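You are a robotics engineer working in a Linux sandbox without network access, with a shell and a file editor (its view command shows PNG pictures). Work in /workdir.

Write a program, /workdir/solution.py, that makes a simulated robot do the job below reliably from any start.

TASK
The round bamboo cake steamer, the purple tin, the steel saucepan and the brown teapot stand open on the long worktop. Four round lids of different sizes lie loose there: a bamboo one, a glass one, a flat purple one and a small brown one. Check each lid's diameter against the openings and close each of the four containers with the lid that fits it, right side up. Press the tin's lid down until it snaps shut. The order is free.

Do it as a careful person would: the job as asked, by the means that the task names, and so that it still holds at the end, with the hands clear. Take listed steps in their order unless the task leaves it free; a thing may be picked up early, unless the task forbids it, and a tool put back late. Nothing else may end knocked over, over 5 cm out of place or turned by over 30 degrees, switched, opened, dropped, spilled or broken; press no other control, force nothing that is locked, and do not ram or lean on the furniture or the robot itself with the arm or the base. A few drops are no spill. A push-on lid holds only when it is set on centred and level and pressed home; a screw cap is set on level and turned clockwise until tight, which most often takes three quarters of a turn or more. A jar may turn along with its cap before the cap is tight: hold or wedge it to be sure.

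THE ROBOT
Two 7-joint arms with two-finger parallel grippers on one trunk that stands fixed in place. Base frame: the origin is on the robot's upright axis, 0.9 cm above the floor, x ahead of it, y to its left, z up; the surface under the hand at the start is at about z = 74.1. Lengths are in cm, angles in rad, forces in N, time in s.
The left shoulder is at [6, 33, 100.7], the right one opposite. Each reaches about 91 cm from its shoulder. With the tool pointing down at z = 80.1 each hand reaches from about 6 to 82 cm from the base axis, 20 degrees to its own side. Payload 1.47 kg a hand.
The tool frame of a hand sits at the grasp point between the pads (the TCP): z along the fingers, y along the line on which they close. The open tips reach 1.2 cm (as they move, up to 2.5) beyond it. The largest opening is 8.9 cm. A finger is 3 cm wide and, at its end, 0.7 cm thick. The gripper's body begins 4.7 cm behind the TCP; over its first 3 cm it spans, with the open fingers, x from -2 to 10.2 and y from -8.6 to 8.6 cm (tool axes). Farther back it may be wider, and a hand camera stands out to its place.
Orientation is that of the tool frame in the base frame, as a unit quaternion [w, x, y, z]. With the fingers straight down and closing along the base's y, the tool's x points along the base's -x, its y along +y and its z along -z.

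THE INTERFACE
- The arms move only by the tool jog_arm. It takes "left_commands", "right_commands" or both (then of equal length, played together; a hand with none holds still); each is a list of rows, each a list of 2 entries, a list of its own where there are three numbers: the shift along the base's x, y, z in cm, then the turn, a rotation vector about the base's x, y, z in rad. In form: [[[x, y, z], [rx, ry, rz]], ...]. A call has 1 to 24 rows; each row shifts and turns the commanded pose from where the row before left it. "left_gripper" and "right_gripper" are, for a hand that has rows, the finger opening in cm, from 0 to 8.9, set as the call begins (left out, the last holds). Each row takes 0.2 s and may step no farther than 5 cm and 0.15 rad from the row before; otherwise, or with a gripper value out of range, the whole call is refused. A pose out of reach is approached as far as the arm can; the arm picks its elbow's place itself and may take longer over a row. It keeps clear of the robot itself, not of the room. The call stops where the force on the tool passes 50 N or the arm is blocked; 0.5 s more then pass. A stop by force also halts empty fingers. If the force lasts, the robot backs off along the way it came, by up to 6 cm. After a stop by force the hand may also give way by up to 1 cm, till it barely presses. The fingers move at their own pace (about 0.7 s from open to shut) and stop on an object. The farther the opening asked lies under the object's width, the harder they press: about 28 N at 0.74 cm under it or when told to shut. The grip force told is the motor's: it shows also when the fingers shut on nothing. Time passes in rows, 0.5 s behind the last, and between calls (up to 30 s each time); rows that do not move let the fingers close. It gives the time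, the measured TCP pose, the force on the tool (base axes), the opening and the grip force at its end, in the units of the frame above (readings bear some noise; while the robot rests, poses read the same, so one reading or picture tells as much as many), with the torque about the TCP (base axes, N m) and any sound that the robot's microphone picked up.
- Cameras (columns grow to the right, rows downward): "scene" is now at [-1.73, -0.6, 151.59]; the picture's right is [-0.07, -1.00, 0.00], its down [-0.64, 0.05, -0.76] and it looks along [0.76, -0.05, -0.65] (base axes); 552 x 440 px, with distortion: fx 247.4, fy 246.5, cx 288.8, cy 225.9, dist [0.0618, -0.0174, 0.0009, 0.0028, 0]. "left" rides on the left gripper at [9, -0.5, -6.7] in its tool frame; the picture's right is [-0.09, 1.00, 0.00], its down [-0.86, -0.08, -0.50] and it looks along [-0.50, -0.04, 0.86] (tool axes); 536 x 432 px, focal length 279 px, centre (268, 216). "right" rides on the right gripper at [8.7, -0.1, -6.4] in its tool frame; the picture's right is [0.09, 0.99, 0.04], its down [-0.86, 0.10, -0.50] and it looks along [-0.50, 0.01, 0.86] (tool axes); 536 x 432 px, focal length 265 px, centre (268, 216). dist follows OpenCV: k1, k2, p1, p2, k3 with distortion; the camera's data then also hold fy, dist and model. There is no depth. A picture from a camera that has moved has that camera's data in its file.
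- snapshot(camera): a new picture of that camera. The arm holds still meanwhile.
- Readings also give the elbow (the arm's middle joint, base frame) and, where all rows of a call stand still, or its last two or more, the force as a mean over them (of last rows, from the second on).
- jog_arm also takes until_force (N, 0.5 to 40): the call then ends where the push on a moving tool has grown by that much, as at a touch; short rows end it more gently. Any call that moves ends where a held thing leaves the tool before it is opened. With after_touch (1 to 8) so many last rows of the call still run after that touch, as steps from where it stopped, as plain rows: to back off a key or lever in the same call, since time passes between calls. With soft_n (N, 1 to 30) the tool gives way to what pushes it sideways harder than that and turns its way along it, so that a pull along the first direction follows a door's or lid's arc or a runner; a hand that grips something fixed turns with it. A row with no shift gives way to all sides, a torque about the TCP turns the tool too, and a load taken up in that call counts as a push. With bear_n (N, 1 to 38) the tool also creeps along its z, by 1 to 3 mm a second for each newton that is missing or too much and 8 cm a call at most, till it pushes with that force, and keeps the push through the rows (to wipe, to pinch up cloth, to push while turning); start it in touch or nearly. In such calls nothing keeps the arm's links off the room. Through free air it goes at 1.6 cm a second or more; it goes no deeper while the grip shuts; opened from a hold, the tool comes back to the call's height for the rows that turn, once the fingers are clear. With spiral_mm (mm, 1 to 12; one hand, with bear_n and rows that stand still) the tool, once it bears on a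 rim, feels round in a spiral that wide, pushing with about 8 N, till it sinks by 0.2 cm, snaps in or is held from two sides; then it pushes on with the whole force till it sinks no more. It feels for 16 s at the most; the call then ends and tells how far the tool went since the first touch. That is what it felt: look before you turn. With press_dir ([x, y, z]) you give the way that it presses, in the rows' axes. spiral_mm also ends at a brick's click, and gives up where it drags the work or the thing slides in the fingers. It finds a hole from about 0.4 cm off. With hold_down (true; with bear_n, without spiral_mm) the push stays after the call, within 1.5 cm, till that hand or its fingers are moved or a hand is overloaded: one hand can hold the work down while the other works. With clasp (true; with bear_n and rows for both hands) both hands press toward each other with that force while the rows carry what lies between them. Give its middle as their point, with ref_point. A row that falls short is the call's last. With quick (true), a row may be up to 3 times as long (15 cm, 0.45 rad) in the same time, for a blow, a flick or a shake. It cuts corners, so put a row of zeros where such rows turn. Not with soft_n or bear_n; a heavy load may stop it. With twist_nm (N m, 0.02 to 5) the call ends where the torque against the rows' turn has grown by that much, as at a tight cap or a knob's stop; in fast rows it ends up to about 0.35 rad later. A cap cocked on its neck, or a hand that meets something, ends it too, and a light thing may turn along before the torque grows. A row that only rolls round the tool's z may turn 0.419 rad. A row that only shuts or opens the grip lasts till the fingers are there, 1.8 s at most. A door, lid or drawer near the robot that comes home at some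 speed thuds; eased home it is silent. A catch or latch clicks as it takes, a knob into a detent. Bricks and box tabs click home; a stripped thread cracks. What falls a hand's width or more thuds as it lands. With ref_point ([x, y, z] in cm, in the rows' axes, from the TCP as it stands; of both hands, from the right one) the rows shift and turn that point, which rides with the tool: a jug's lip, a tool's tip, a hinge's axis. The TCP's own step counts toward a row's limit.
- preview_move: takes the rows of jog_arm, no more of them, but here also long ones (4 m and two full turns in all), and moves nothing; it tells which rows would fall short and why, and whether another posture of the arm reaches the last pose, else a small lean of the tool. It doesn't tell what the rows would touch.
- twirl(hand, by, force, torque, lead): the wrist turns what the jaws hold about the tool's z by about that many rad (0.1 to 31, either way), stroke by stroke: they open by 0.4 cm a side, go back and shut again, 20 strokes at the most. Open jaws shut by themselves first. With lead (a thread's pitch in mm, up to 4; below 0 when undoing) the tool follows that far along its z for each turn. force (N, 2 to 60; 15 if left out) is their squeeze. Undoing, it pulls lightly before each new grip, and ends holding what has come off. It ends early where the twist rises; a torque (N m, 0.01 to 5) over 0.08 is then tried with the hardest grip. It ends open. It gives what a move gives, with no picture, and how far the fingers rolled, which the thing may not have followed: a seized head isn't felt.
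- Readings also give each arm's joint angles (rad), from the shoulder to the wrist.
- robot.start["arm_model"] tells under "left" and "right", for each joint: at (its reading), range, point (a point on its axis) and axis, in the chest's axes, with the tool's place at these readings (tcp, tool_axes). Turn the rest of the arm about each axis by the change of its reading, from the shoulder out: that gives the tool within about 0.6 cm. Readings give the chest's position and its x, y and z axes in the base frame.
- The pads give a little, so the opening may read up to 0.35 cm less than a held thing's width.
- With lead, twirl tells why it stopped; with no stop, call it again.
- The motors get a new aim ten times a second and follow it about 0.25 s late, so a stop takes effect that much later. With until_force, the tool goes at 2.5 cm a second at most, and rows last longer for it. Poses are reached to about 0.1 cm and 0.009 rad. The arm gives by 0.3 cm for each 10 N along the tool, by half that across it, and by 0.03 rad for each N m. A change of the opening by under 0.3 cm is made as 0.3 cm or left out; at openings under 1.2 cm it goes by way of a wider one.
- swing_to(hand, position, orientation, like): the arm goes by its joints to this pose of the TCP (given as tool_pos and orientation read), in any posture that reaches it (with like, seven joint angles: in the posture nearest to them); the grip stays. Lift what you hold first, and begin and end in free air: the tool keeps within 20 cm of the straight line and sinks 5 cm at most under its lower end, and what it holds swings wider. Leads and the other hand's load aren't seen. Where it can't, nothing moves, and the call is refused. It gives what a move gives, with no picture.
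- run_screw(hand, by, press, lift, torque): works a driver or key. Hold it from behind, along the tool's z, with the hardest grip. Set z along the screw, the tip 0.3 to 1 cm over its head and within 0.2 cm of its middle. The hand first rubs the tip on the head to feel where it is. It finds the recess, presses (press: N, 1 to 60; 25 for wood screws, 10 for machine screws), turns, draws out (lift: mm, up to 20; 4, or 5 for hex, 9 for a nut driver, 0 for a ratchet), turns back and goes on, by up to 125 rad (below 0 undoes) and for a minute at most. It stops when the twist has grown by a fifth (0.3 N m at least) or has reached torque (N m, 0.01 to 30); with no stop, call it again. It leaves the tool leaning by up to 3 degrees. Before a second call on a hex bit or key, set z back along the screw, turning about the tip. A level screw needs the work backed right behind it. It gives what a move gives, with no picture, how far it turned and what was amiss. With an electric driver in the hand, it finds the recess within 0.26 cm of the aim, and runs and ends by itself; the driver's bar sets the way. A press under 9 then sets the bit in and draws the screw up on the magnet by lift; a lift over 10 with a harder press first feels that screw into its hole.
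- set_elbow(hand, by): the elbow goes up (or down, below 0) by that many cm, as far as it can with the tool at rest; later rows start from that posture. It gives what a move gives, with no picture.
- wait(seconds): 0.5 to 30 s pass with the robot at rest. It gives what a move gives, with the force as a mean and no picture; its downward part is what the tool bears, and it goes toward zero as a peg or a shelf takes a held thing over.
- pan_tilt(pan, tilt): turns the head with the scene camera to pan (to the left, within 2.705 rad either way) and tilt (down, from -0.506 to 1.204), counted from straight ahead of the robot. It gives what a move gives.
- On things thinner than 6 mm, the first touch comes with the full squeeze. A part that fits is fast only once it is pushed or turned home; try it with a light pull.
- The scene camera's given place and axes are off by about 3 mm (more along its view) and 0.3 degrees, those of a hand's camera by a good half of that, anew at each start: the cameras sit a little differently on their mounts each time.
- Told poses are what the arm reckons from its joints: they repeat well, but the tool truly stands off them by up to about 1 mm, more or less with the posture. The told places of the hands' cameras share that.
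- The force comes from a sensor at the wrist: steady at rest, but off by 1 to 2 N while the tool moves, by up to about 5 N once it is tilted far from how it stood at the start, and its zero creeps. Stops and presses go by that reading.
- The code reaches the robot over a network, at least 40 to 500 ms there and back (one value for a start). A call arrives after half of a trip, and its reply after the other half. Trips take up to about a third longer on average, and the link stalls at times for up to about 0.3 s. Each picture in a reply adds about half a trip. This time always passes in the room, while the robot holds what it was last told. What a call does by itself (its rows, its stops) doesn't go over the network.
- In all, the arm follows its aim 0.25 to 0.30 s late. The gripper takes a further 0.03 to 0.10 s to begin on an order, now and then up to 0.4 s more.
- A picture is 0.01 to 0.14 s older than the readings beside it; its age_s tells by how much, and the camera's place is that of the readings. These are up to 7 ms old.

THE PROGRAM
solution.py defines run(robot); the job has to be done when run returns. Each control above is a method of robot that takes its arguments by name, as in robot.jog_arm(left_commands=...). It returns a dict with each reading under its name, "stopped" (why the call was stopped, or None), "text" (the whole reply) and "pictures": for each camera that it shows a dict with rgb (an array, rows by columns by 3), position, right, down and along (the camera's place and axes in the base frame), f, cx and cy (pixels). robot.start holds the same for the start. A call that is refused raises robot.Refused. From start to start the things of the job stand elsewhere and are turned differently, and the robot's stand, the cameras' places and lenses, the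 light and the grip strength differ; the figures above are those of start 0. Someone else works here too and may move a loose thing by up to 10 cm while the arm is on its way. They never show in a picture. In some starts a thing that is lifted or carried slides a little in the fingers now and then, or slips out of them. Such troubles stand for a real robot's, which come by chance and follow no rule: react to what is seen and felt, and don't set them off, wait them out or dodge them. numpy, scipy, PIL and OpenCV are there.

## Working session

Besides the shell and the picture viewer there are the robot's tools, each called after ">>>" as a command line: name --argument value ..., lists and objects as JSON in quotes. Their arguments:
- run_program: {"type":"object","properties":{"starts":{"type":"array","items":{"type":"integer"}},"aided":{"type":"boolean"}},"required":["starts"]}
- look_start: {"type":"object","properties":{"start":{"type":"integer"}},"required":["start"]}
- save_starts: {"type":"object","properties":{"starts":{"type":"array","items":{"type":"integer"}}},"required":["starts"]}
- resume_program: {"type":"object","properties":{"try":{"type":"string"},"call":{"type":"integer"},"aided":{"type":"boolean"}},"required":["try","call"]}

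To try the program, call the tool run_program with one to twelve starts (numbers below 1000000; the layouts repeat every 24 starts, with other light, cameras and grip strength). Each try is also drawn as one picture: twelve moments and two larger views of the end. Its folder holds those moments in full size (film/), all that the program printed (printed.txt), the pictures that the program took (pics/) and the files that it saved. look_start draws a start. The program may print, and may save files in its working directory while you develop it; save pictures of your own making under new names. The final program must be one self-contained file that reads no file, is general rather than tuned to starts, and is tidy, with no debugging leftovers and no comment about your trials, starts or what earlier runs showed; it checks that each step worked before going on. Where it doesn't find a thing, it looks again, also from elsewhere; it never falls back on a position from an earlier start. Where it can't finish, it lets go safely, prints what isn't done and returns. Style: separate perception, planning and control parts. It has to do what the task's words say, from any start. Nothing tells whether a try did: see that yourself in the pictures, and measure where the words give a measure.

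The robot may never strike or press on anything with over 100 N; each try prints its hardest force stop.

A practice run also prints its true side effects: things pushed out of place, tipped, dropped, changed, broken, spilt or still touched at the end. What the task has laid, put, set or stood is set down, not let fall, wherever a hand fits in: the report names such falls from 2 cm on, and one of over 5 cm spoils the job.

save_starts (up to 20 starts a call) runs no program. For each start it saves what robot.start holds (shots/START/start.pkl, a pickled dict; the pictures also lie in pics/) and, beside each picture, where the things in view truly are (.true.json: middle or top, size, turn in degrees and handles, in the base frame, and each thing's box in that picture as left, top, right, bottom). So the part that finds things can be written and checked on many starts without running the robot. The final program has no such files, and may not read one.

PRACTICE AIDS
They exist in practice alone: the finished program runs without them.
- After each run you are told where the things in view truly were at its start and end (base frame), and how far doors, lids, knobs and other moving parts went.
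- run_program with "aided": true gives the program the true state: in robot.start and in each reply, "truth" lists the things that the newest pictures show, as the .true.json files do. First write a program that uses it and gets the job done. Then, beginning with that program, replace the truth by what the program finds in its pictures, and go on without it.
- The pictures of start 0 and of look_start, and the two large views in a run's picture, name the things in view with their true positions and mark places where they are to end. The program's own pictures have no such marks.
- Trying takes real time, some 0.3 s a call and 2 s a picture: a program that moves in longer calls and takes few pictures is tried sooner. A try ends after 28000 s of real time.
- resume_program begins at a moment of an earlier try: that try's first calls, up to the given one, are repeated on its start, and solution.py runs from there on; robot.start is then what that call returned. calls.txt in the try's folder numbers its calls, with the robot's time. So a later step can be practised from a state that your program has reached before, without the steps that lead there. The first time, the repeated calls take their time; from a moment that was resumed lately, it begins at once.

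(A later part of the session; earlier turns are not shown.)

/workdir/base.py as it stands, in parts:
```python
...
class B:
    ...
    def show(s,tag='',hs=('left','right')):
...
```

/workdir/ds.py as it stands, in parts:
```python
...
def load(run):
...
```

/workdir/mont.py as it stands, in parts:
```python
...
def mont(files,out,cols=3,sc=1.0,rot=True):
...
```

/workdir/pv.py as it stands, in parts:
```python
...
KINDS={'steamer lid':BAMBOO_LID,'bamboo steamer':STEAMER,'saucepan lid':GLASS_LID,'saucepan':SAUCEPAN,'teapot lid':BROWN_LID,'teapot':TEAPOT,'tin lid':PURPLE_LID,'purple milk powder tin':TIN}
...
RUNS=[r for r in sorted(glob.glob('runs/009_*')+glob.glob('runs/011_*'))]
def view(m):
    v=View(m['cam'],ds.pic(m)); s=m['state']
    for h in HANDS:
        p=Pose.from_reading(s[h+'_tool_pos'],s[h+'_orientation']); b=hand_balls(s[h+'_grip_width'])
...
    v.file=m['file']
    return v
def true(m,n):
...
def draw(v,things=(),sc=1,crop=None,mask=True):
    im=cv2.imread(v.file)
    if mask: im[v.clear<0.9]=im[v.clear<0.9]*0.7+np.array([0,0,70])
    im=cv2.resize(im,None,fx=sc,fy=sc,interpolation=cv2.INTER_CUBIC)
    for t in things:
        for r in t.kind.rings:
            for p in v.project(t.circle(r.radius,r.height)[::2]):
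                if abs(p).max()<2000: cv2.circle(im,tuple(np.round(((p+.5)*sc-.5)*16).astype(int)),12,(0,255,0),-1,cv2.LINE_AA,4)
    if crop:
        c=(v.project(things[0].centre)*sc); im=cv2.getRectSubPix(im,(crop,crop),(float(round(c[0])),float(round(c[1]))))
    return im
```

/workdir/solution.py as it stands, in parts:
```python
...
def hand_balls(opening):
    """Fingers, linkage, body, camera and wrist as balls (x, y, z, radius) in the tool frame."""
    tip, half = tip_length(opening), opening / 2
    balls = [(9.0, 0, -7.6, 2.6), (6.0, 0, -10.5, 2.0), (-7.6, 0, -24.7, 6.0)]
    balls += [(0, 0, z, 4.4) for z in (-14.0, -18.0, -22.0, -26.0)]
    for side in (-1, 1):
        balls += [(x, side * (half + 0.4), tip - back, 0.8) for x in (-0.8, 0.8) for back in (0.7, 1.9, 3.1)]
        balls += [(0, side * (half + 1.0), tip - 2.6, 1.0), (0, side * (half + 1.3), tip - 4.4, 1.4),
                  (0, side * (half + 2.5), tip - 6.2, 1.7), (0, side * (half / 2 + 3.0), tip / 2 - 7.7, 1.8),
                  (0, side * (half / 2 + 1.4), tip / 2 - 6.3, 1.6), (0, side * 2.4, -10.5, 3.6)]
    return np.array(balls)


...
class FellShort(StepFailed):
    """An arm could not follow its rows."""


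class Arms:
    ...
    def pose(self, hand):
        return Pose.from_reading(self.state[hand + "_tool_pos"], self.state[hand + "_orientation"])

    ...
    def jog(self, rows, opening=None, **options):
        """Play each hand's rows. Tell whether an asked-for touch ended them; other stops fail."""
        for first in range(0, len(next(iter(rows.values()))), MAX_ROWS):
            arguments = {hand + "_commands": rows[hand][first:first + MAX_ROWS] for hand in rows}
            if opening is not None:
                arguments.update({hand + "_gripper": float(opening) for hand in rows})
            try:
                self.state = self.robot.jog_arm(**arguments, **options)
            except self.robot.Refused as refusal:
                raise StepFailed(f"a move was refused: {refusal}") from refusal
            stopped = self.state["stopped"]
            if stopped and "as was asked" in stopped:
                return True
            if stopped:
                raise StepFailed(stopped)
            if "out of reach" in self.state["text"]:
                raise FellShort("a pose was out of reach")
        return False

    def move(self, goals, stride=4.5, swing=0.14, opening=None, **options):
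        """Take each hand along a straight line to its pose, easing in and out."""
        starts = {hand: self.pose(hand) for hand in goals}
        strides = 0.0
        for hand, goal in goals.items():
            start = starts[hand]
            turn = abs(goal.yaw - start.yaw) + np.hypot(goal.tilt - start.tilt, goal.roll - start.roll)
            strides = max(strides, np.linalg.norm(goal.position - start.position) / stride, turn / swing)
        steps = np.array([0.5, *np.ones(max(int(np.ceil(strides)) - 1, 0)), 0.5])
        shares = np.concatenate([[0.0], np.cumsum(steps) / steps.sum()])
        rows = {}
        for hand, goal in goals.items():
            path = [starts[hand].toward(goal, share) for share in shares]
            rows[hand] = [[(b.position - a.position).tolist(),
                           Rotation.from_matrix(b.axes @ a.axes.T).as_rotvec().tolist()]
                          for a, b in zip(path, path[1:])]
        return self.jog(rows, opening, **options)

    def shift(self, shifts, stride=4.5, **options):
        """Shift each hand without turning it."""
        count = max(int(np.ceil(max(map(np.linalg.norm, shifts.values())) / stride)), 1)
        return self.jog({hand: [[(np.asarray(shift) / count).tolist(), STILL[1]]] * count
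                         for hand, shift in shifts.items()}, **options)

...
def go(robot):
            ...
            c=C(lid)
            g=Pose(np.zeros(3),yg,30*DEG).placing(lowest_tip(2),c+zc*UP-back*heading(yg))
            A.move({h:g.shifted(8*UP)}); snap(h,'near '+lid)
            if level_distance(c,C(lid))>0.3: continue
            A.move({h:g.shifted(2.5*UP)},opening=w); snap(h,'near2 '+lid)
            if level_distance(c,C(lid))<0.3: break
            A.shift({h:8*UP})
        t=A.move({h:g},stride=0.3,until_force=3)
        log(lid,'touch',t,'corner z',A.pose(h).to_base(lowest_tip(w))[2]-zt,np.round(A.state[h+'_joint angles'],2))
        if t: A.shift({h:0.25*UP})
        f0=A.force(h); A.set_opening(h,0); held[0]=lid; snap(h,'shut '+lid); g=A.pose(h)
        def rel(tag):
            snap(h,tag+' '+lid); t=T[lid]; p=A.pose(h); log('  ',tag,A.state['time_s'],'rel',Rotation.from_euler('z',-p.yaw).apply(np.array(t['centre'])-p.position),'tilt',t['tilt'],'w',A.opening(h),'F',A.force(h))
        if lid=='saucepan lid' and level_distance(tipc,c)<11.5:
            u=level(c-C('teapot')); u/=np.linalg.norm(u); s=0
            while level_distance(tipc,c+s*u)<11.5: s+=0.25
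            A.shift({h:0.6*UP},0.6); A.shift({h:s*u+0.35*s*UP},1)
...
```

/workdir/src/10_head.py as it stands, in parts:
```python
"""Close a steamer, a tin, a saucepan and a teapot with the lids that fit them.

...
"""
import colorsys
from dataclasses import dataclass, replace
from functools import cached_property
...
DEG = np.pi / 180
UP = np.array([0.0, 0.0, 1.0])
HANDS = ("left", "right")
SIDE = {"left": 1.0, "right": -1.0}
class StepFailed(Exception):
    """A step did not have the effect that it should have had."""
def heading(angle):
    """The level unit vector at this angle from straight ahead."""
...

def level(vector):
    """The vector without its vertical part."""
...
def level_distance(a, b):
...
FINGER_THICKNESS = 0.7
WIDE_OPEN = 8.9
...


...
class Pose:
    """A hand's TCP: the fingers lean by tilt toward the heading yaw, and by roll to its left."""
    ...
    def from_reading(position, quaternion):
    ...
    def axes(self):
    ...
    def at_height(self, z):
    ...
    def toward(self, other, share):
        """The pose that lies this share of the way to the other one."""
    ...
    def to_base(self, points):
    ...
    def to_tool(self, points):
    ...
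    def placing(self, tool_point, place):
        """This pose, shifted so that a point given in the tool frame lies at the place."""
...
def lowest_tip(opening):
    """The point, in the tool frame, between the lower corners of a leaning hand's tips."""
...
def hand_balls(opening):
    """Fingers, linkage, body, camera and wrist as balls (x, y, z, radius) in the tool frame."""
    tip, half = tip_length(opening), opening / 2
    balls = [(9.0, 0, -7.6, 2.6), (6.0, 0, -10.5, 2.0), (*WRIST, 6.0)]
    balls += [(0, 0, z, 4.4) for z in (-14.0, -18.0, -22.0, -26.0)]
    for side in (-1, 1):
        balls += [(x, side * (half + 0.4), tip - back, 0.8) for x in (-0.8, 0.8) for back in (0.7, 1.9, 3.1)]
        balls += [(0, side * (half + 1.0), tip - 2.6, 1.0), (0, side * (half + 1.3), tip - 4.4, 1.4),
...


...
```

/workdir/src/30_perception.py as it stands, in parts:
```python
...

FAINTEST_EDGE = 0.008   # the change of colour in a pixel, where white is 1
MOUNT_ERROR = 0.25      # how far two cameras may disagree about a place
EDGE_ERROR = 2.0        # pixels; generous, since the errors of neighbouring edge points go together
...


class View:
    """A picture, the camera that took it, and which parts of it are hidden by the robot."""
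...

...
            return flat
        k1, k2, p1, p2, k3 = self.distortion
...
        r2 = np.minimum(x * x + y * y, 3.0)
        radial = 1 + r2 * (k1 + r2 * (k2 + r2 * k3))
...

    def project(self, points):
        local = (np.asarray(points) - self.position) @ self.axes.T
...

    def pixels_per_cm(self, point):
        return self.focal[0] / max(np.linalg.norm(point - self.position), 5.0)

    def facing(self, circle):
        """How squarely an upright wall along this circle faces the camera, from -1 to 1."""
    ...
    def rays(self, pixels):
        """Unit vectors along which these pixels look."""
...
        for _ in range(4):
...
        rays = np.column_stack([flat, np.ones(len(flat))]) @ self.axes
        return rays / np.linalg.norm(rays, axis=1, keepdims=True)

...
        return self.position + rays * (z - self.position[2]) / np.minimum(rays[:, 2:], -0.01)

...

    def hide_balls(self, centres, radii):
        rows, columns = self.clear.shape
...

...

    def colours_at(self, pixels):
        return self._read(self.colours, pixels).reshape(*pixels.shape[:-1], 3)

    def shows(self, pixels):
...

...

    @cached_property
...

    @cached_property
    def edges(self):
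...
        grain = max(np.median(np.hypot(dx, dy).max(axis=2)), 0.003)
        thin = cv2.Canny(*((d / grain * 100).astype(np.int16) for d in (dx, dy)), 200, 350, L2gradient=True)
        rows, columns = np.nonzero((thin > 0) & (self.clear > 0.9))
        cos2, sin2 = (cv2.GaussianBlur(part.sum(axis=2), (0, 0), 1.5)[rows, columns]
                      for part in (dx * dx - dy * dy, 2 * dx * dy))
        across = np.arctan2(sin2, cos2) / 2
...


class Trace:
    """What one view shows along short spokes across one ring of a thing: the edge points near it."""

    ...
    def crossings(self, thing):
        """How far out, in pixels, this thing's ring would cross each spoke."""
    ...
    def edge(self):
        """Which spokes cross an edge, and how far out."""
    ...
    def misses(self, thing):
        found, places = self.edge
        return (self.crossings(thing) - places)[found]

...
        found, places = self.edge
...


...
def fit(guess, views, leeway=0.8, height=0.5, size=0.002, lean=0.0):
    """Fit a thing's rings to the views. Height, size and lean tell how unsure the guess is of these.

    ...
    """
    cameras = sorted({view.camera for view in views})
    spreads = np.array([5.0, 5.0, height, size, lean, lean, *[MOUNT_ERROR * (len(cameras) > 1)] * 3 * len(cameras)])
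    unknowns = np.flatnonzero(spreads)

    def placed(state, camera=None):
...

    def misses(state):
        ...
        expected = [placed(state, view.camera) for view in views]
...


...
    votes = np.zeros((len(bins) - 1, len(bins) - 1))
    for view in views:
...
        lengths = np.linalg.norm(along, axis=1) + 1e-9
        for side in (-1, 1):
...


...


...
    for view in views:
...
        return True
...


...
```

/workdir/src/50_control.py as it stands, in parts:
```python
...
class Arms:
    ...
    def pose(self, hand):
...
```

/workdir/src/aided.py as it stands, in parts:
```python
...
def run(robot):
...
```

```bash
cd /workdir; cat > src/20_things.py <<'EOF'
# ------------------------------------------------------------------ the things

AROUND = np.linspace(0, 2 * np.pi, 120, endpoint=False)

# Tints: weights of red, green and blue.
LIGHT = (0.33, 0.34, 0.33)
DARK = (-0.33, -0.34, -0.33)
YELLOW = (0.9, 0.4, -1.0)
ORANGE = (1.1, 0.0, -0.45)
UNLIT_CLAY = (-1.0, -0.3, 0.3)
PALE = (0.0, 1.0, 0.0)
VIOLET = (0.4, -1.3, 1.2)

# Colours: the ranges of hue (degrees) and of saturation.
BAMBOO = ((12, 80), (0.15, 1.0))
BROWN = ((0, 50), (0.2, 1.0))
PURPLE = ((215, 360), (0.1, 1.0))
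STEEL = ((0, 360), (0.0, 0.32))


@dataclass(frozen=True)
class Ring:
    """A circle round a thing's axis that shows in pictures."""
    radius: float
    height: float
    tint: tuple = None      # ends at the ring on the way outward; without one, any change of colour counts
    line: bool = False      # the tint shows as a thin line instead
    walled: bool = False    # a wall of the same colour lies under it, so that only its far side shows


@dataclass(frozen=True)
class Paint:
    """A circle round a thing's axis on which it has its typical colour."""
    radius: float
    height: float
    colour: tuple
    on_wall: bool = False


@dataclass(frozen=True)
class Handle:
    """A lid's knob or loop, and how the fingers stand when they close on it."""
    width: float
    opening: float
    tip_height: float
    tip_behind: float
    is_loop: bool = False


@dataclass(frozen=True)
class Kind:
    """The usual shape of a thing. Its first ring is a lid's edge or a container's rim."""
    name: str
    rings: tuple
    paint: Paint
    body: tuple             # radius and height
    arms: tuple = ()        # spout and handle, as upright cylinders: distance, radius, bottom, top
    lip: float = 0.0        # how far a seated lid reaches below the rim
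    handle: Handle = None


STEAMER = Kind("steamer", (Ring(10.03, 7.05, YELLOW, walled=True), Ring(9.17, 7.05, DARK)),
               Paint(9.5, 7.05, BAMBOO), body=(10.1, 7.1))
SAUCEPAN = Kind("saucepan", (Ring(8.95, 9.2, LIGHT),), Paint(6.5, 9.2, STEEL), body=(9.0, 9.3))
TEAPOT = Kind("teapot", (Ring(3.85, 11.6, UNLIT_CLAY),), Paint(5.0, 10.5, BROWN), body=(7.0, 11.7),
              arms=((8.0, 1.8, 3.5, 10.5), (10.0, 1.4, 4.5, 11.0), (12.0, 1.1, 6.0, 12.0)))
TIN = Kind("tin", (Ring(5.79, 16.75, LIGHT, line=True),), Paint(5.9, 13.0, PURPLE, on_wall=True), body=(5.9, 16.8))
BAMBOO_LID = Kind("bamboo lid", (Ring(10.03, 3.0, YELLOW, walled=True),), Paint(6.0, 3.7, BAMBOO),
                  body=(10.1, 4.0), lip=0.75, handle=Handle(0.8, 4.0, 4.25, 0.6, is_loop=True))
GLASS_LID = Kind("glass lid", (Ring(8.97, 1.0), Ring(8.12, 1.4), Ring(7.86, 1.05, DARK)), Paint(8.5, 1.2, STEEL),
                 body=(9.0, 3.0), lip=0.6, handle=Handle(4.05, 6.5, 3.9, 0.5))
BROWN_LID = Kind("brown lid", (Ring(4.3, 0.9), Ring(0.82, 3.67, ORANGE)), Paint(3.0, 1.7, BROWN),
                 body=(4.3, 3.0), lip=0.7, handle=Handle(1.95, 4.0, 2.1, 0.3))
PURPLE_LID = Kind("purple lid", (Ring(6.39, 1.1, VIOLET, walled=True), Ring(5.62, 1.2, PALE)),
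                  Paint(6.0, 1.2, PURPLE), body=(6.4, 1.2), lip=0.75)
CONTAINERS = (STEAMER, SAUCEPAN, TEAPOT, TIN)
LIDS = (PURPLE_LID, BROWN_LID, BAMBOO_LID, GLASS_LID)


@dataclass(frozen=True)
class Thing:
    """A thing as it was seen."""
    kind: Kind
    centre: np.ndarray      # of its first ring
    scale: float = 1.0      # its size against the usual one
    lean: tuple = (0.0, 0.0)
    turn: float = 0.0       # the heading of its loop, or of its spout and handle
    support: float = 0.0    # the share of its rings, where in view, that showed as edges
    cover: float = 0.0      # the share of the way round on which they did

    @property
    def radius(self):
        return self.scale * self.kind.rings[0].radius

    @property
    def foot(self):
        return self.centre - self.scale * self.kind.rings[0].height * UP

    def shifted(self, shift):
        return replace(self, centre=self.centre + shift)

    def standing_at(self, foot):
        return replace(self.shifted(foot - self.foot), lean=(0.0, 0.0))

    def seated_on(self, container):
        return self.standing_at(container.centre - self.scale * self.kind.lip * UP)

    def circle(self, radius, height):
        """Points of a circle round its axis; radius and height are those at the usual size."""
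        around = radius * np.column_stack([np.cos(AROUND), np.sin(AROUND)])
        rise = height - self.kind.rings[0].height
        lean = np.asarray(self.lean)
        return self.centre + self.scale * np.column_stack([around + rise * lean, rise - around @ lean])

    def hull(self, margin):
        """Points round its body, from the foot up to the first ring."""
        radius = self.kind.body[0] + margin
        return np.vstack([self.circle(radius, height) for height in (self.kind.lip / 2, self.kind.rings[0].height)])


EOF
python - <<'EOF'
s=open('src/30_perception.py').read()
i=s.index('def likely_centres')
s=s[:i]
s=s.replace('''    in_view = max(sum(trace.in_view.sum() for trace in traces), len(AROUND) / 4)
    return replace(placed(state), support=np.sum(np.abs(misses(state)) < 0.8) / in_view)
''','''    hits = np.array([trace.hits(placed(state, trace.view.camera)) for trace in traces])
    in_view = max(sum(trace.in_view.sum() for trace in traces), 1)
    return replace(placed(state), support=hits.sum() / in_view, cover=hits.any(axis=0).mean())
''')
s=s.replace('''        return (self.crossings(thing) - places)[found]
''','''        return (self.crossings(thing) - places)[found]

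    def hits(self, thing):
        found, places = self.edge
        return found & (np.abs(self.crossings(thing) - places) < 0.8)
''')
s+='''def votes_for_centre(guess, views, bins):
    """How much edge curves round each cell near the guess as its first ring would."""
    votes = np.zeros((len(bins) - 1, len(bins) - 1))
    for view in views:
        rays, next_rays = view.edges
        points = view.on_level(rays, guess.centre[2])
        along = view.on_level(next_rays, guess.centre[2]) - points
        lengths = np.linalg.norm(along, axis=1) + 1e-9
        for side in (-1, 1):
            offsets = points + side * guess.radius * np.cross(along, UP) / lengths[:, None] - guess.centre
            votes += np.histogram2d(offsets[:, 0], offsets[:, 1], bins, weights=np.minimum(lengths, 0.3))[0]
    return cv2.GaussianBlur(votes, (0, 0), 1.3) - cv2.GaussianBlur(votes, (0, 0), 4.0)


def likely_places(guess, views, distance, height, size, count=5):
    """The likeliest places for the thing within this distance of the guess."""
    bins = np.arange(-distance, distance + 0.1, 0.5)
    variants = [replace(guess.shifted(rise * UP), scale=guess.scale + growth)
                for rise in ((-height, 0, height) if height > 0.5 else (0,))
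                for growth in ((-size, 0, size) if size > 0.01 else (0,))]
    votes = np.array([votes_for_centre(variant, views, bins) for variant in variants])
    most = votes.max(axis=0)
    peaks = np.argwhere((most > 0) & (most == cv2.dilate(most, np.ones((9, 9)))))
    peaks = peaks[np.argsort(-most[tuple(peaks.T)])[:count]]
    return [variants[np.argmax(votes[:, i, j])].shifted(level(bins[[i, j]] + 0.25)) for i, j in peaks]


def has_its_colour(thing, views):
    """False if the views show a colour there that the thing does not have."""
    paint = thing.kind.paint
    circle = thing.circle(paint.radius, paint.height)
    colours = []
    for view in views:
        pixels = view.project(circle)
        colours.extend(view.colours_at(pixels)[view.shows(pixels) & (not paint.on_wall or view.facing(circle) > 0.2)])
    if len(colours) < 15:
        return True
    hue, saturation, _ = colorsys.rgb_to_hsv(*np.median(colours, axis=0))
    return all(low <= value <= high for value, (low, high) in zip((360 * hue, saturation), paint.colour))


def find(guess, views, distance=0.0, height=0.4, size=0.002, lean=0.0, cover=0.4):
    """The thing as the views show it, at the guess or within this distance of it, or else None."""
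    def confirmed(place):
        thing = fit(place, views, 0.8, height, size, lean)
        if (thing.support > LEAST_SUPPORT and thing.cover > cover and has_its_colour(thing, views)
                and abs(thing.foot[2] - guess.foot[2]) < 0.5 + 1.5 * height
                and abs(thing.scale - guess.scale) < 0.01 + 2 * size):
            return thing
        return None

    unmoved = confirmed(guess)
    if not distance or (unmoved and unmoved.support > 0.7):
        return unmoved
    things = [unmoved, *map(confirmed, likely_places(guess, views, distance, height, size))]
    return max(filter(None, things), key=lambda thing: thing.support * thing.cover, default=None)


def share_in_view(thing, views):
    """The share of the thing's first ring that at least one of the views could show."""
    ring = thing.kind.rings[0]
    circle = thing.circle(ring.radius, ring.height)
    return np.any([view.shows(view.project(circle)) for view in views], axis=0).mean()


def arms_turn(thing, views):
    """The heading in which a teapot's spout and handle stand out from it."""
    orange, seen = np.zeros((2, len(AROUND)))
    for view in views:
        for distance, _, bottom, top in thing.kind.arms:
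            for height in np.linspace(bottom + 1, top - 1, 4):
                pixels = view.project(thing.circle(distance, height))
                red, _, blue = view.colours_at(pixels).T
                orange += view.shows(pixels) * np.clip((red - blue) / (red + blue + 0.05), 0.1, 0.3)
                seen += view.shows(pixels)
    both_ends = np.prod(((orange + 0.2) / (seen + 1)).reshape(2, -1), axis=0)
    return AROUND[np.argmax(gaussian_filter1d(both_ends, 1, mode="wrap")
                            - gaussian_filter1d(both_ends, 6, mode="wrap"))]


def loop_turn(lid, view):
    """The heading of a lid's loop: the way along which the two edges of a plain strip run."""
    turns = np.arange(0, 180) * DEG
    along, across = np.mgrid[-1.7:1.71:0.1, -0.6:0.61:0.05]
    scores = []
    for turn in turns:
        strip = (along[..., None] * heading(turn) + across[..., None] * heading(turn + np.pi / 2)
                 + (LOOP_TOP - 0.15 * along[..., None] ** 2) * UP)
        light = view.colours_at(view.project(lid.foot + lid.scale * strip)) @ LIGHT
        edges = np.abs(np.diff(light, axis=1).mean(axis=0))
        roughness = np.abs(np.diff(light[:, 7:-7], axis=0)).mean()
        scores.append(np.sqrt(edges[:8].max() * edges[-8:].max()) - roughness)
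    return turns[np.argmax(gaussian_filter1d(scores, 2.0, mode="wrap"))]


def change_at(thing, before, after):
    """How much the thing's edges differ between two views from one place: 0 if not, 1 if wholly."""
    region = np.zeros_like(before.clear)
    cv2.fillConvexPoly(region, before.outline(thing.hull(1.0)), 1.0)
    region = region * cv2.erode(before.clear * after.clear, np.ones((3, 3))) > 0.9
    old, new = (np.stack(view.gradients, -1)[region] for view in (before, after))
    return np.sum((old - new) ** 2) / (np.sum(old ** 2 + new ** 2 + FAINTEST_EDGE ** 2) + 1e-9)


'''
old=s[s.index('    def on_level('):s.index('    def hide_balls')]
s=s.replace(old,'''    def on_level(self, rays, z):
        """Where these rays meet the level plane at this height."""
        return self.position + rays * (z - self.position[2]) / np.minimum(rays[:, 2:], -0.01)

    def outline(self, points):
        return cv2.convexHull(np.clip(self.project(points), -1e4, 1e4).round().astype(np.int32))

''')
old=s[s.index('    def hide_hull'):s.index('    def colours_at')]
s=s.replace(old,'''    def hide_thing(self, thing):
        cv2.fillConvexPoly(self.clear, self.outline(thing.hull(0.35)), 0.0)

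''')
old=s[s.index('    @cached_property\n    def edges'):s.index('class Trace')]
s=s.replace(old,'''    @cached_property
    def gradients(self):
        return [cv2.Scharr(self.colours, -1, *order, scale=1 / 32) for order in ((1, 0), (0, 1))]

    @cached_property
    def edges(self):
        """The rays through the pixels on edges, and the rays one pixel farther along each edge."""
        dx, dy = self.gradients
        grain = max(np.median(np.hypot(dx, dy).max(axis=2)), 0.003)
        thin = cv2.Canny(*((d / grain * 100).astype(np.int16) for d in (dx, dy)), 200, 350, L2gradient=True)
        rows, columns = np.nonzero((thin > 0) & (self.clear > 0.9))
        cos2, sin2 = (cv2.GaussianBlur(part.sum(axis=2), (0, 0), 1.5)[rows, columns]
                      for part in (dx * dx - dy * dy, 2 * dx * dy))
        across = np.arctan2(sin2, cos2) / 2
        pixels = np.column_stack([columns, rows])
        return self.rays(pixels), self.rays(pixels + np.column_stack([-np.sin(across), np.cos(across)]))


''')
old=s[s.index('    def project('):s.index('    def pixels_per_cm')]
s=s.replace(old,'''    def _bend(self, flat):
        """Apply the lens's distortion."""
        if not self.distortion.any():
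            return flat
        k1, k2, p1, p2, k3 = self.distortion
        x, y = np.moveaxis(flat, -1, 0)
        r2 = np.minimum(x * x + y * y, 3.0)
        radial = 1 + r2 * (k1 + r2 * (k2 + r2 * k3))
        return np.stack([x * radial + 2 * p1 * x * y + p2 * (r2 + 2 * x * x),
                         y * radial + 2 * p2 * x * y + p1 * (r2 + 2 * y * y)], -1)

    def project(self, points):
        local = (np.asarray(points) - self.position) @ self.axes.T
        return self._bend(local[..., :2] / np.maximum(local[..., 2:], 0.1)) * self.focal + self.middle

''')
s=s.replace('''        bent = ((pixels - self.middle) / self.focal).reshape(-1, 1, 2)
        flat = cv2.undistortPoints(bent, np.eye(3), self.distortion).reshape(-1, 2)
''','''        flat = bent = (pixels - self.middle) / self.focal
        for _ in range(4):
            flat = flat + bent - self._bend(flat)
''')
s=s.replace('''FAINTEST_EDGE = 0.008    #''','''FAINTEST_EDGE = 0.008   #''').replace('''go together
''','''go together
LEAST_SUPPORT = 0.45
LOOP_TOP = 5.05
''')
open('src/30_perception.py','w').write(s)
s=open('src/10_head.py').read()
s=s.replace('from dataclasses','import colorsys\nfrom dataclasses',1)
s=s.replace('''WIDE_OPEN = 8.9
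''','''WIDE_OPEN = 8.9
SHOULDER = {hand: np.array([6.0, 33.0 * SIDE[hand], 100.7]) for hand in HANDS}
WRIST = np.array([-7.6, 0.0, -24.7])         # in the tool frame
''')
s=s.replace('(-7.6, 0, -24.7, 6.0)]','(*WRIST, 6.0)]')
s+='''def arm_balls(hand, pose, opening, elbow):
    """A whole arm as balls in the base frame: their centres and their radii."""
    balls = hand_balls(opening)
    links = np.vstack([np.linspace(SHOULDER[hand], elbow, 8), np.linspace(elbow, pose.to_base(WRIST), 10)])
    return np.vstack([pose.to_base(balls[:, :3]), links]), np.concatenate([balls[:, 3], np.full(len(links), 7.5)])


'''
open('src/10_head.py','w').write(s)
s=open('pv.py').read()
s=s.replace("v.hide_balls(p.to_base(b[:,:3]),b[:,3])","v.hide_balls(*arm_balls(h,p,s[h+'_grip_width'],np.array(s[h+'_elbow'])))").replace("t.circle(r.radius,r.height,AROUND[::2])","t.circle(r.radius,r.height)[::2]")
open('pv.py','w').write(s)
EOF
cat > t10.py <<'EOF'
from pv import *
import time
wrap=lambda a:(a/DEG+90)%180-90
ims=[]
for r in RUNS:
    M=ds.load(r); S=[m for m in M if m['tag']=='survey']; V=[view(m) for m in S]
    out=[]; t0=time.process_time()
    for n,k in KINDS.items():
        t=true(S[-1],n); f=find(Thing(k,np.zeros(3)).standing_at(np.array([60,0,75.])),V,70,1.2,0.04,cover=0.6)
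        out.append('%.2f/%.2f%s'%(f.support,f.scale,'' if level_distance(f.centre,t.centre)<.6 else 'BAD') if f else 'NONE')
    t1=time.process_time()
    o2=[]
    for n,k in KINDS.items():
        t=true(S[-1],n); f=find(t.shifted(7*heading(np.random.rand()*6.3)),V[2:3],13)
        o2.append('%.2f%s'%(f.support,'' if level_distance(f.centre,t.centre)<1.5 else 'BAD') if f else 'NONE')
    tp=true(S[-1],'teapot'); y=S[-1]['truth']['teapot']['yaw']*DEG
    lo=[]
    for m in M:
        if m['tag'] in('high steamer lid','near steamer lid','near2 steamer lid','done steamer lid'):
            v=view(m); f=fit(true(m,'steamer lid'),[v]); lo.append(round(wrap(loop_turn(f,v)-m['truth']['steamer lid']['yaw']*DEG)))
    print(r[-7:],*out,round(t1-t0,1),'|',*o2,'|',round(wrap(arms_turn(tp,V)-y)),round(wrap(arms_turn(tp,V[2:3])-y)),lo)
    ims+=[draw(view(m)) for m in M if m['cam']=='scene'][:2]
mont(ims[-6:],'v/a.png',3,1,False)
EOF
export OMP_NUM_THREADS=1 OPENBLAS_NUM_THREADS=1; python t10.py
```

```text
_start0 1.00/1.00 0.86/1.00 0.76/1.00 0.97/1.00 0.86/1.00 1.00/1.01 0.87/1.00 0.87/1.00 4.8 | 1.00 0.74 0.82 0.94 0.75 1.00 0.55 0.69 | 0 9 [0, 0, 0, 0]
_start1 1.00/1.00 0.88/1.00 0.71/1.00 0.93/1.00 0.77/0.99 0.98/1.03 0.89/0.99 0.89/1.00 4.5 | 1.00 0.66 0.82 0.97 0.68 0.97 0.45 0.79 | 0 -3 [-1, 0, -1, 0]
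_start2 1.00/1.00 0.82/1.00 0.72/1.00 0.93/1.00 0.81/1.00 0.99/1.01 0.91/1.00 0.88/1.01 4.4 | 1.00 0.70 0.75 0.86 0.66 1.00 0.49 0.80 | -2 64 [0, -2, 1, 1]
_start3 0.99/0.99 0.89/1.00 0.69/1.00 0.94/1.00 0.79/1.01 1.00/0.99 0.92/1.00 0.86/1.00 4.1 | 1.00 0.71 0.80 0.97 0.65 1.00 0.58 0.62 | 0 3 [-1, 0, -1, 0]
start10 1.00/1.00 0.79/1.00 0.68/1.00 0.94/1.00 0.81/0.99 0.93/1.01 0.92/1.00 0.88/1.00 4.3 | 1.00 0.65 0.82 1.00 0.80 1.00 0.65 0.74 | 2 -1 [0, 0, 0, 0, 0, 0]
start11 1.00/1.00 0.80/1.00 0.72/1.00 0.92/1.00 0.77/1.00 1.00/1.00 0.91/1.00 0.83/1.00 4.3 | 1.00 0.63 0.77 0.84 0.68 1.00 0.57 0.65 | -3 -6 [1, 1, 1, 1, 0, 0, 7]
start26 0.91/1.00 0.73/1.00 0.59/1.00 0.94/1.01 0.76/1.00 1.00/0.99 0.87/1.00 0.92/1.01 4.7 | 1.00 0.69 0.79 0.92 0.67 1.00 0.48 0.78 | -2 10 [-1, 0, -1, 0]
_start4 1.00/1.00 0.91/1.00 0.74/1.00 0.90/1.00 0.78/1.00 0.99/1.01 0.91/1.00 0.89/1.01 4.6 | 1.00 0.76 0.85 0.96 0.68 1.00 0.55 0.68 | -1 5 [-1, -1, 0, 1]
_start5 1.00/1.00 0.93/1.00 0.74/1.00 0.94/1.00 0.77/1.00 1.00/0.99 0.86/1.00 0.89/1.00 4.4 | 1.00 0.71 0.83 1.00 0.63 1.00 0.48 0.77 | -2 -2 [2, 0, 0]
_start6 1.00/1.00 0.87/1.00 0.67/1.00 0.86/1.01 0.77/1.00 1.00/1.00 0.89/1.00 0.81/1.00 4.3 | 1.00 0.70 0.83 0.98 0.72 1.00 0.54 0.64 | -1 -4 [1, 0, 0, 0]
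_start7 1.00/1.00 0.91/1.00 0.73/1.00 0.97/1.00 0.80/1.00 1.00/1.02 0.93/1.00 0.90/1.00 4.8 | 1.00 0.79 0.81 0.97 0.83 1.00 0.68 0.76 | 1 7 [-1, -1, -1]
_start9 1.00/1.00 0.84/1.00 0.65/1.00 0.97/1.00 0.78/1.00 1.00/1.00 0.90/1.00 0.91/1.00 4.8 | 1.00 0.67 0.79 0.97 0.77 0.97 0.53 0.75 | 0 3 [1, 0, 0, 0]
```

View /workdir/v/a.png

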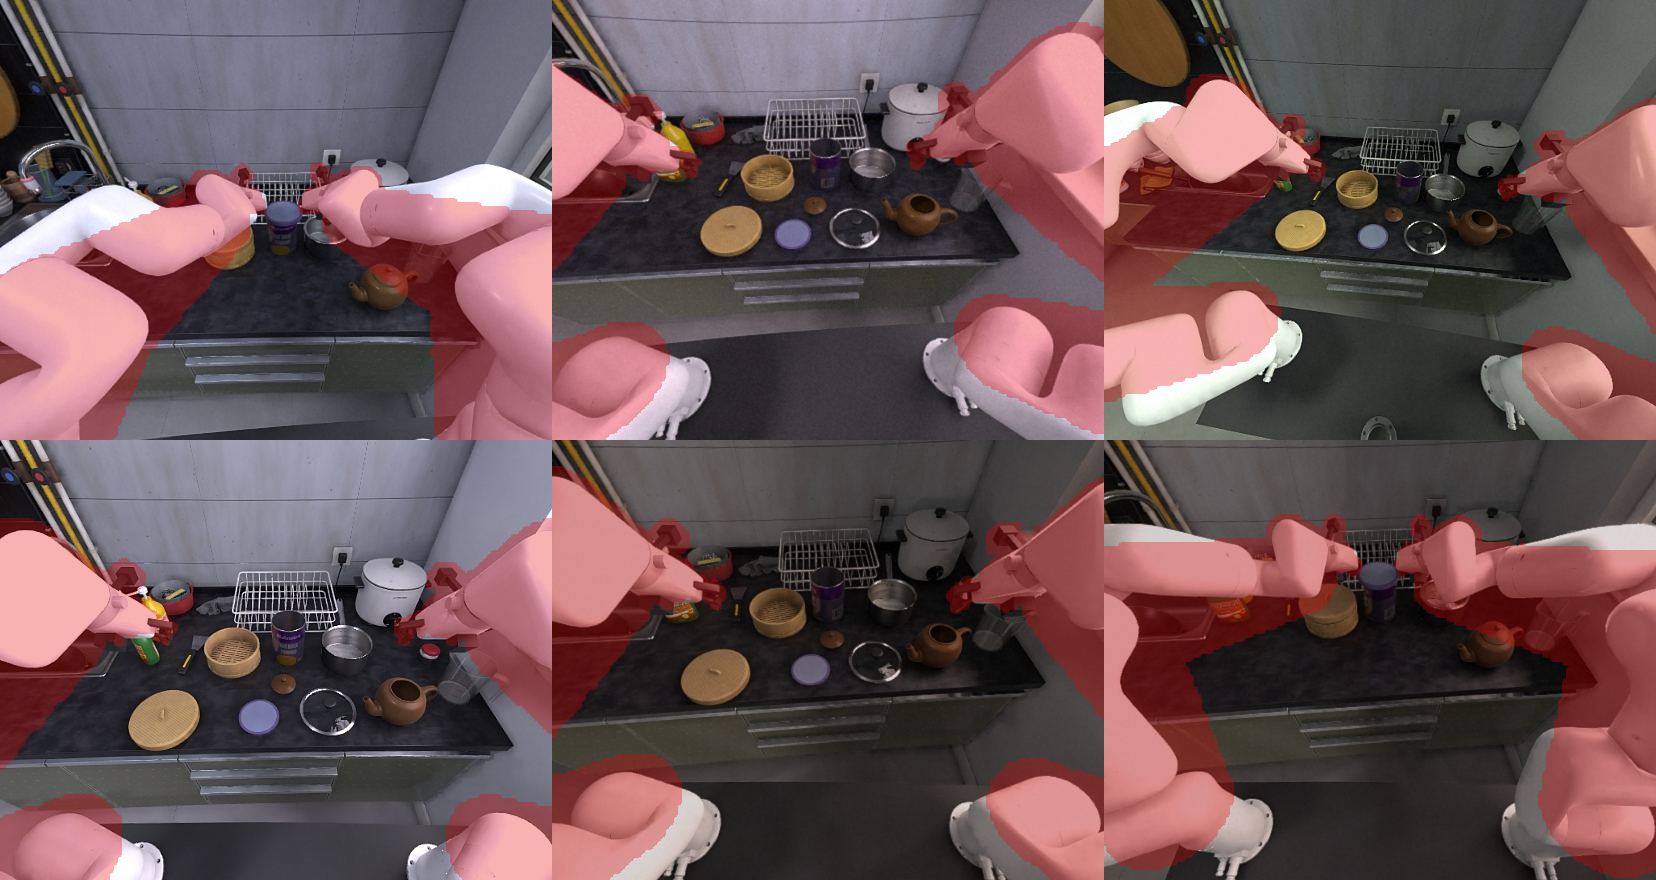

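```bash
cd /workdir; python - <<'EOF'
s=open('src/10_head.py').read()
i=s.index('def arm_balls')
s=s[:i]+'''def arm_balls(hand, pose, opening, elbow):
    """A whole arm as balls in the base frame: their centres and their radii."""
    balls, shoulder, wrist = hand_balls(opening), SHOULDER[hand], pose.to_base(WRIST)
    outward = np.cross(wrist - elbow, np.cross(elbow - shoulder, wrist - elbow))
    crook = elbow + 7.5 * outward / (np.linalg.norm(outward) + 1e-9)
    centres = [pose.to_base(balls[:, :3]), np.linspace(shoulder, elbow, 8), np.linspace(crook, wrist, 10)]
    return np.vstack(centres), np.concatenate([balls[:, 3], np.full(8, 8.0), np.linspace(8.0, 5.5, 10)])


def stretch(hand, pose):
    """How far the wrist is from the shoulder, at best, with the hand at this pose."""
    fingers = pose.axes[:, 2]
    offset = pose.position + WRIST[2] * fingers - SHOULDER[hand]
    along = offset @ fingers
    return np.hypot(along, np.linalg.norm(offset - along * fingers) + WRIST[0])


def bearing(hand, place):
    """The heading from the hand's shoulder to the place."""
    offset = place - SHOULDER[hand]
    return np.arctan2(offset[1], offset[0])


'''
open('src/10_head.py','w').write(s)

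s=open('src/30_perception.py').read()
s=s.replace('''MOUNT_ERROR = 0.25      # how far two cameras may disagree about a place
''','''MOUNT_ERROR = {"left": 0.2, "right": 0.2, "scene": 0.7}    # how far off a camera may see a place
''')
s=s.replace('''    spreads = np.array([5.0, 5.0, height, size, lean, lean, *[MOUNT_ERROR * (len(cameras) > 1)] * 3 * len(cameras)])
''','''    mounts = np.repeat([MOUNT_ERROR[camera] for camera in cameras], 3) * (len(cameras) > 1)
    spreads = np.array([5.0, 5.0, height, size, lean, lean, *mounts])
''')
s=s.replace('''LOOP_TOP = 5.05
''','''LOOP_TOP = 5.05
WORKTOP_MIDDLE = np.array([60.0, 0.0, 75.0])    # roughly: where the first search is centred
ANYWHERE = 70.0
NEARBY = 13.0           # somewhat farther than someone else moves a thing
''')
s+='''def with_turn(thing, views):
    """The thing with the heading of its loop or spout, if it has one, taken from the views."""
    if thing.kind.arms:
        return replace(thing, turn=arms_turn(thing, views))
    if thing.kind.handle and thing.kind.handle.is_loop:
        loop = thing.circle(2.0, LOOP_TOP)
        best = max(views, key=lambda view: view.shows(view.project(loop)).mean() ** 4 * view.pixels_per_cm(loop[0]))
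        return replace(thing, turn=loop_turn(thing, best))
    return thing


class Worktop:
    """Keeps track of where the things are."""

    def __init__(self):
        self.things = {}
        self.middle = WORKTOP_MIDDLE

    def __getitem__(self, kind):
        return self.things[kind]

    def note(self, thing):
        self.things[thing.kind] = thing

    def others(self, kind):
        return [thing for thing in self.things.values() if thing.kind != kind]

    def beneath(self, kind):
        """The container on which this lid lies, if any."""
        lid = self.things.get(kind)
        if kind in LIDS and lid and lid.foot[2] > self.middle[2] + 3.0:
            return next((thing for thing in self.others(kind)
                         if thing.kind in CONTAINERS and level_distance(thing.centre, lid.centre) < 3.0), None)
        return None

    def uncovered(self):
        """All kinds of things but the containers whose rims lie under a lid."""
        covered = [container.kind for container in map(self.beneath, LIDS) if container]
        return [kind for kind in LIDS + CONTAINERS if kind not in covered]

    def follow(self, thing):
        """Note a thing's new place. A lid that has gone far at its height has gone with its container."""
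        container, shift = self.beneath(thing.kind), thing.centre - self[thing.kind].centre
        if container and abs(shift[2]) < 1.5 < np.linalg.norm(shift):
            self.note(container.shifted(level(shift)))
        self.note(thing)

    def search(self, views):
        """Look for everything all over the views, and tell which kinds were not found."""
        missing = [kind for kind in LIDS if not self._search_for(kind, views)]
        return missing + [kind for kind in CONTAINERS if kind in self.uncovered() and not self._search_for(kind, views)]

    def _search_for(self, kind, views):
        known = self.things.get(kind)
        if known:
            thing = (find(known, views, NEARBY, lean=0.05 * bool(self.beneath(kind)), cover=0.55)
                     or find(known.standing_at(self.middle), views, ANYWHERE, cover=0.55))
            if thing:
                self.follow(with_turn(thing, views))
        else:
            guess = Thing(kind, np.zeros(3)).standing_at(self.middle)
            thing = find(guess, views, ANYWHERE, height=0.5 if len(self.things) > 2 else 1.2, size=0.04, cover=0.6)
            if thing:
                self.note(with_turn(thing, views))
                feet = [other.foot[2] for other in self.things.values() if not self.beneath(other.kind)]
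                self.middle = level(self.middle) + np.median(feet) * UP
        return thing is not None

    def notice_moves(self, view, but):
        """Follow what the view clearly shows in a new place, and tell whether there was any such thing."""
        moved = False
        for kind in self.uncovered():
            known = self.things.get(kind)
            if kind != but and known and share_in_view(known, [view]) > 0.7:
                thing = find(known, [view], NEARBY, height=0.1, cover=0.5)
                if thing and thing.support > 0.6 and level_distance(thing.centre, known.centre) > 2.0:
                    self.follow(known.shifted(level(thing.centre - known.centre)))
                    moved = True
        return moved


'''
open('src/30_perception.py','w').write(s)
s=open('src/20_things.py').read()
s=s.replace('4.0, 4.25, 0.6','4.0, 3.4, 0.6').replace('4.0, 2.1, 0.3','4.0, 1.3, 0.3')
s=s.replace('''    tip_height: float
    tip_behind: float
''','''    tip_height: float       # the tips go this low unless they touch the lid before
    tip_behind: float
''')
s=s.replace('''    handle: Handle = None
''','''    handle: Handle = None
    snaps: bool = False
''').replace("body=(6.4, 1.2), lip=0.75)","body=(6.4, 1.2), lip=0.75, snaps=True)")
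open('src/20_things.py','w').write(s)
EOF
cat > src/40_planning.py <<'EOF'
# ------------------------------------------------------------------ planning

LONGEST_STRETCH = 63.6
CARRY_HEIGHT = 22.0             # of a lid or of the finger tips above the worktop, clear of the tin
CAMERA_DOWN = 30 * DEG          # the hand's tilt at which its camera looks straight down
CLASP_GAP = 1.2                 # between each hand and a flat lid before they close in
PARKED = {hand: Pose(np.array([44.0, 35.0 * SIDE[hand], 112.0]), 0.0, CAMERA_DOWN) for hand in HANDS}
LOOKOUTS = [PARKED] + [{hand: Pose(np.array([x, y * SIDE[hand], z]), 0.0, CAMERA_DOWN) for hand in HANDS}
                       for x, y, z in ((62.0, 18.0, 112.0), (46.0, 16.0, 110.0), (64.0, 34.0, 114.0))]


def match_lids(lids, containers):
    """Pair each container with the lid whose diameter just covers its opening; the push-on lid comes last."""
    overlaps = np.array([[2 * (lid.radius - container.radius) for lid in lids] for container in containers])
    rows, columns = linear_sum_assignment(np.minimum(np.abs(overlaps.reshape(len(containers), len(lids)) - 0.6), 3) ** 2)
    pairs = [(lids[j], containers[i]) for i, j in zip(rows, columns) if -0.9 < overlaps[i, j] < 2.0]
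    return sorted(pairs, key=lambda pair: pair[0].kind.snaps)


def cylinders(things):
    """The room that the things take up, as upright cylinders (x, y, radius, top)."""
    parts = []
    for thing in things:
        radius, height = thing.kind.body
        shapes = [(0.0, radius, height)] + [(0.0, 2.2, height + 2.5)] * bool(thing.kind.handle)
        shapes += [(end * distance, radius, top) for distance, radius, _, top in thing.kind.arms for end in (-1, 1)]
        for distance, radius, top in thing.scale * np.array(shapes):
            parts.append([*(thing.foot + distance * heading(thing.turn))[:2], radius, thing.foot[2] + top])
    return np.array(parts).reshape(-1, 4)


def clearance(pose, opening, obstacles):
    """How near the hand comes to any of the cylinders."""
    balls = hand_balls(opening)
    centres = pose.to_base(balls[:, :3])[:, None]
    beside = np.linalg.norm(centres[..., :2] - obstacles[:, :2], axis=2) - obstacles[:, 2]
    above = centres[..., 2] - obstacles[:, 3]
    return np.min(np.hypot(np.maximum(beside, 0), np.maximum(above, 0)) - balls[:, 3:], initial=99.0)


@dataclass(frozen=True)
class Grasp:
    """A way to take a lid: one hand pinches its handle, or two shut hands clasp its edge."""
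    hands: tuple
    yaw: float
    tilt: float

    def poses(self, lid, above=0.0):
        foot, handle = lid.foot + above * UP, lid.kind.handle
        if handle:
            behind = handle.tip_behind * (45 * DEG - self.tilt) / (45 * DEG - CAMERA_DOWN)
            tips = foot + lid.scale * handle.tip_height * UP - behind * heading(self.yaw)
            return {self.hands[0]: Pose(foot, self.yaw, self.tilt).placing(lowest_tip(handle.width), tips)}
        to_left = (lid.radius + CLASP_GAP) * heading(self.yaw + np.pi / 2)
        return {hand: Pose(foot, self.yaw - side * 12 * DEG, self.tilt, -side * 20 * DEG)
                .placing(lowest_tip(0.0) + [0.0, side * FINGER_THICKNESS, 0.0], foot + side * to_left)
                for hand, side in SIDE.items()}

    def turned_to(self, container):
        """The same hold, turned the way in which the arms reach the container best."""
        return replace(self, yaw=bearing(self.hands[0], container.centre)) if len(self.hands) == 1 else self

    def slack(self, lid, above=0.0):
        """How much farther the arms could stretch."""
        return LONGEST_STRETCH - max(stretch(hand, pose) for hand, pose in self.poses(lid, above).items())


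def possible_grasps(lid):
    """Grasps for the lid, each with how awkward it is for the arms."""
    if not lid.kind.handle:
        for turn, lean in product(range(-30, 31, 10), (0, 4, 8, 12)):
            yield Grasp(HANDS, turn * DEG, (45 + lean) * DEG), (3 * abs(turn) + 4 * lean) * DEG
        return
    for hand, lean in product(HANDS, range(0, 21, 5)):
        ahead = bearing(hand, lid.centre)
        turns = np.arange(-90, 91, 7.5) * DEG
        if lid.kind.handle.is_loop:
            turns = (lid.turn - ahead) % np.pi - np.array([0, np.pi])
        for turn in turns[np.abs(turns) < 105 * DEG]:
            yield Grasp((hand,), ahead + turn, CAMERA_DOWN + lean * DEG), abs(turn) + 4 * lean * DEG


def choose_grasp(lid, container, obstacles):
    """The easiest grasp that keeps clear of the other things and also reaches the container."""
    opening = lid.kind.handle.opening if lid.kind.handle else 0.0
    carried = lid.standing_at(container.foot + CARRY_HEIGHT * UP)
    options = []
    for grasp, awkwardness in possible_grasps(lid):
        slack = min(grasp.slack(lid), grasp.slack(lid, carried.foot[2] - lid.foot[2]),
                    grasp.turned_to(container).slack(carried))
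        room = min(clearance(pose, opening, obstacles) for pose in grasp.poses(lid).values())
        way = sum(level_distance(SHOULDER[grasp.hands[0]], thing.centre) for thing in (lid, container))
        if slack > 0 and room > 0:
            options.append((awkwardness + 0.1 * way + 0.3 * max(2.0 - slack, 0) + max(2.5 - room, 0) ** 2, grasp))
    if not options:
        raise StepFailed("no hand has the room and the reach for it")
    return min(options, key=lambda option: option[0])[1]


def way_out(lid, obstacles):
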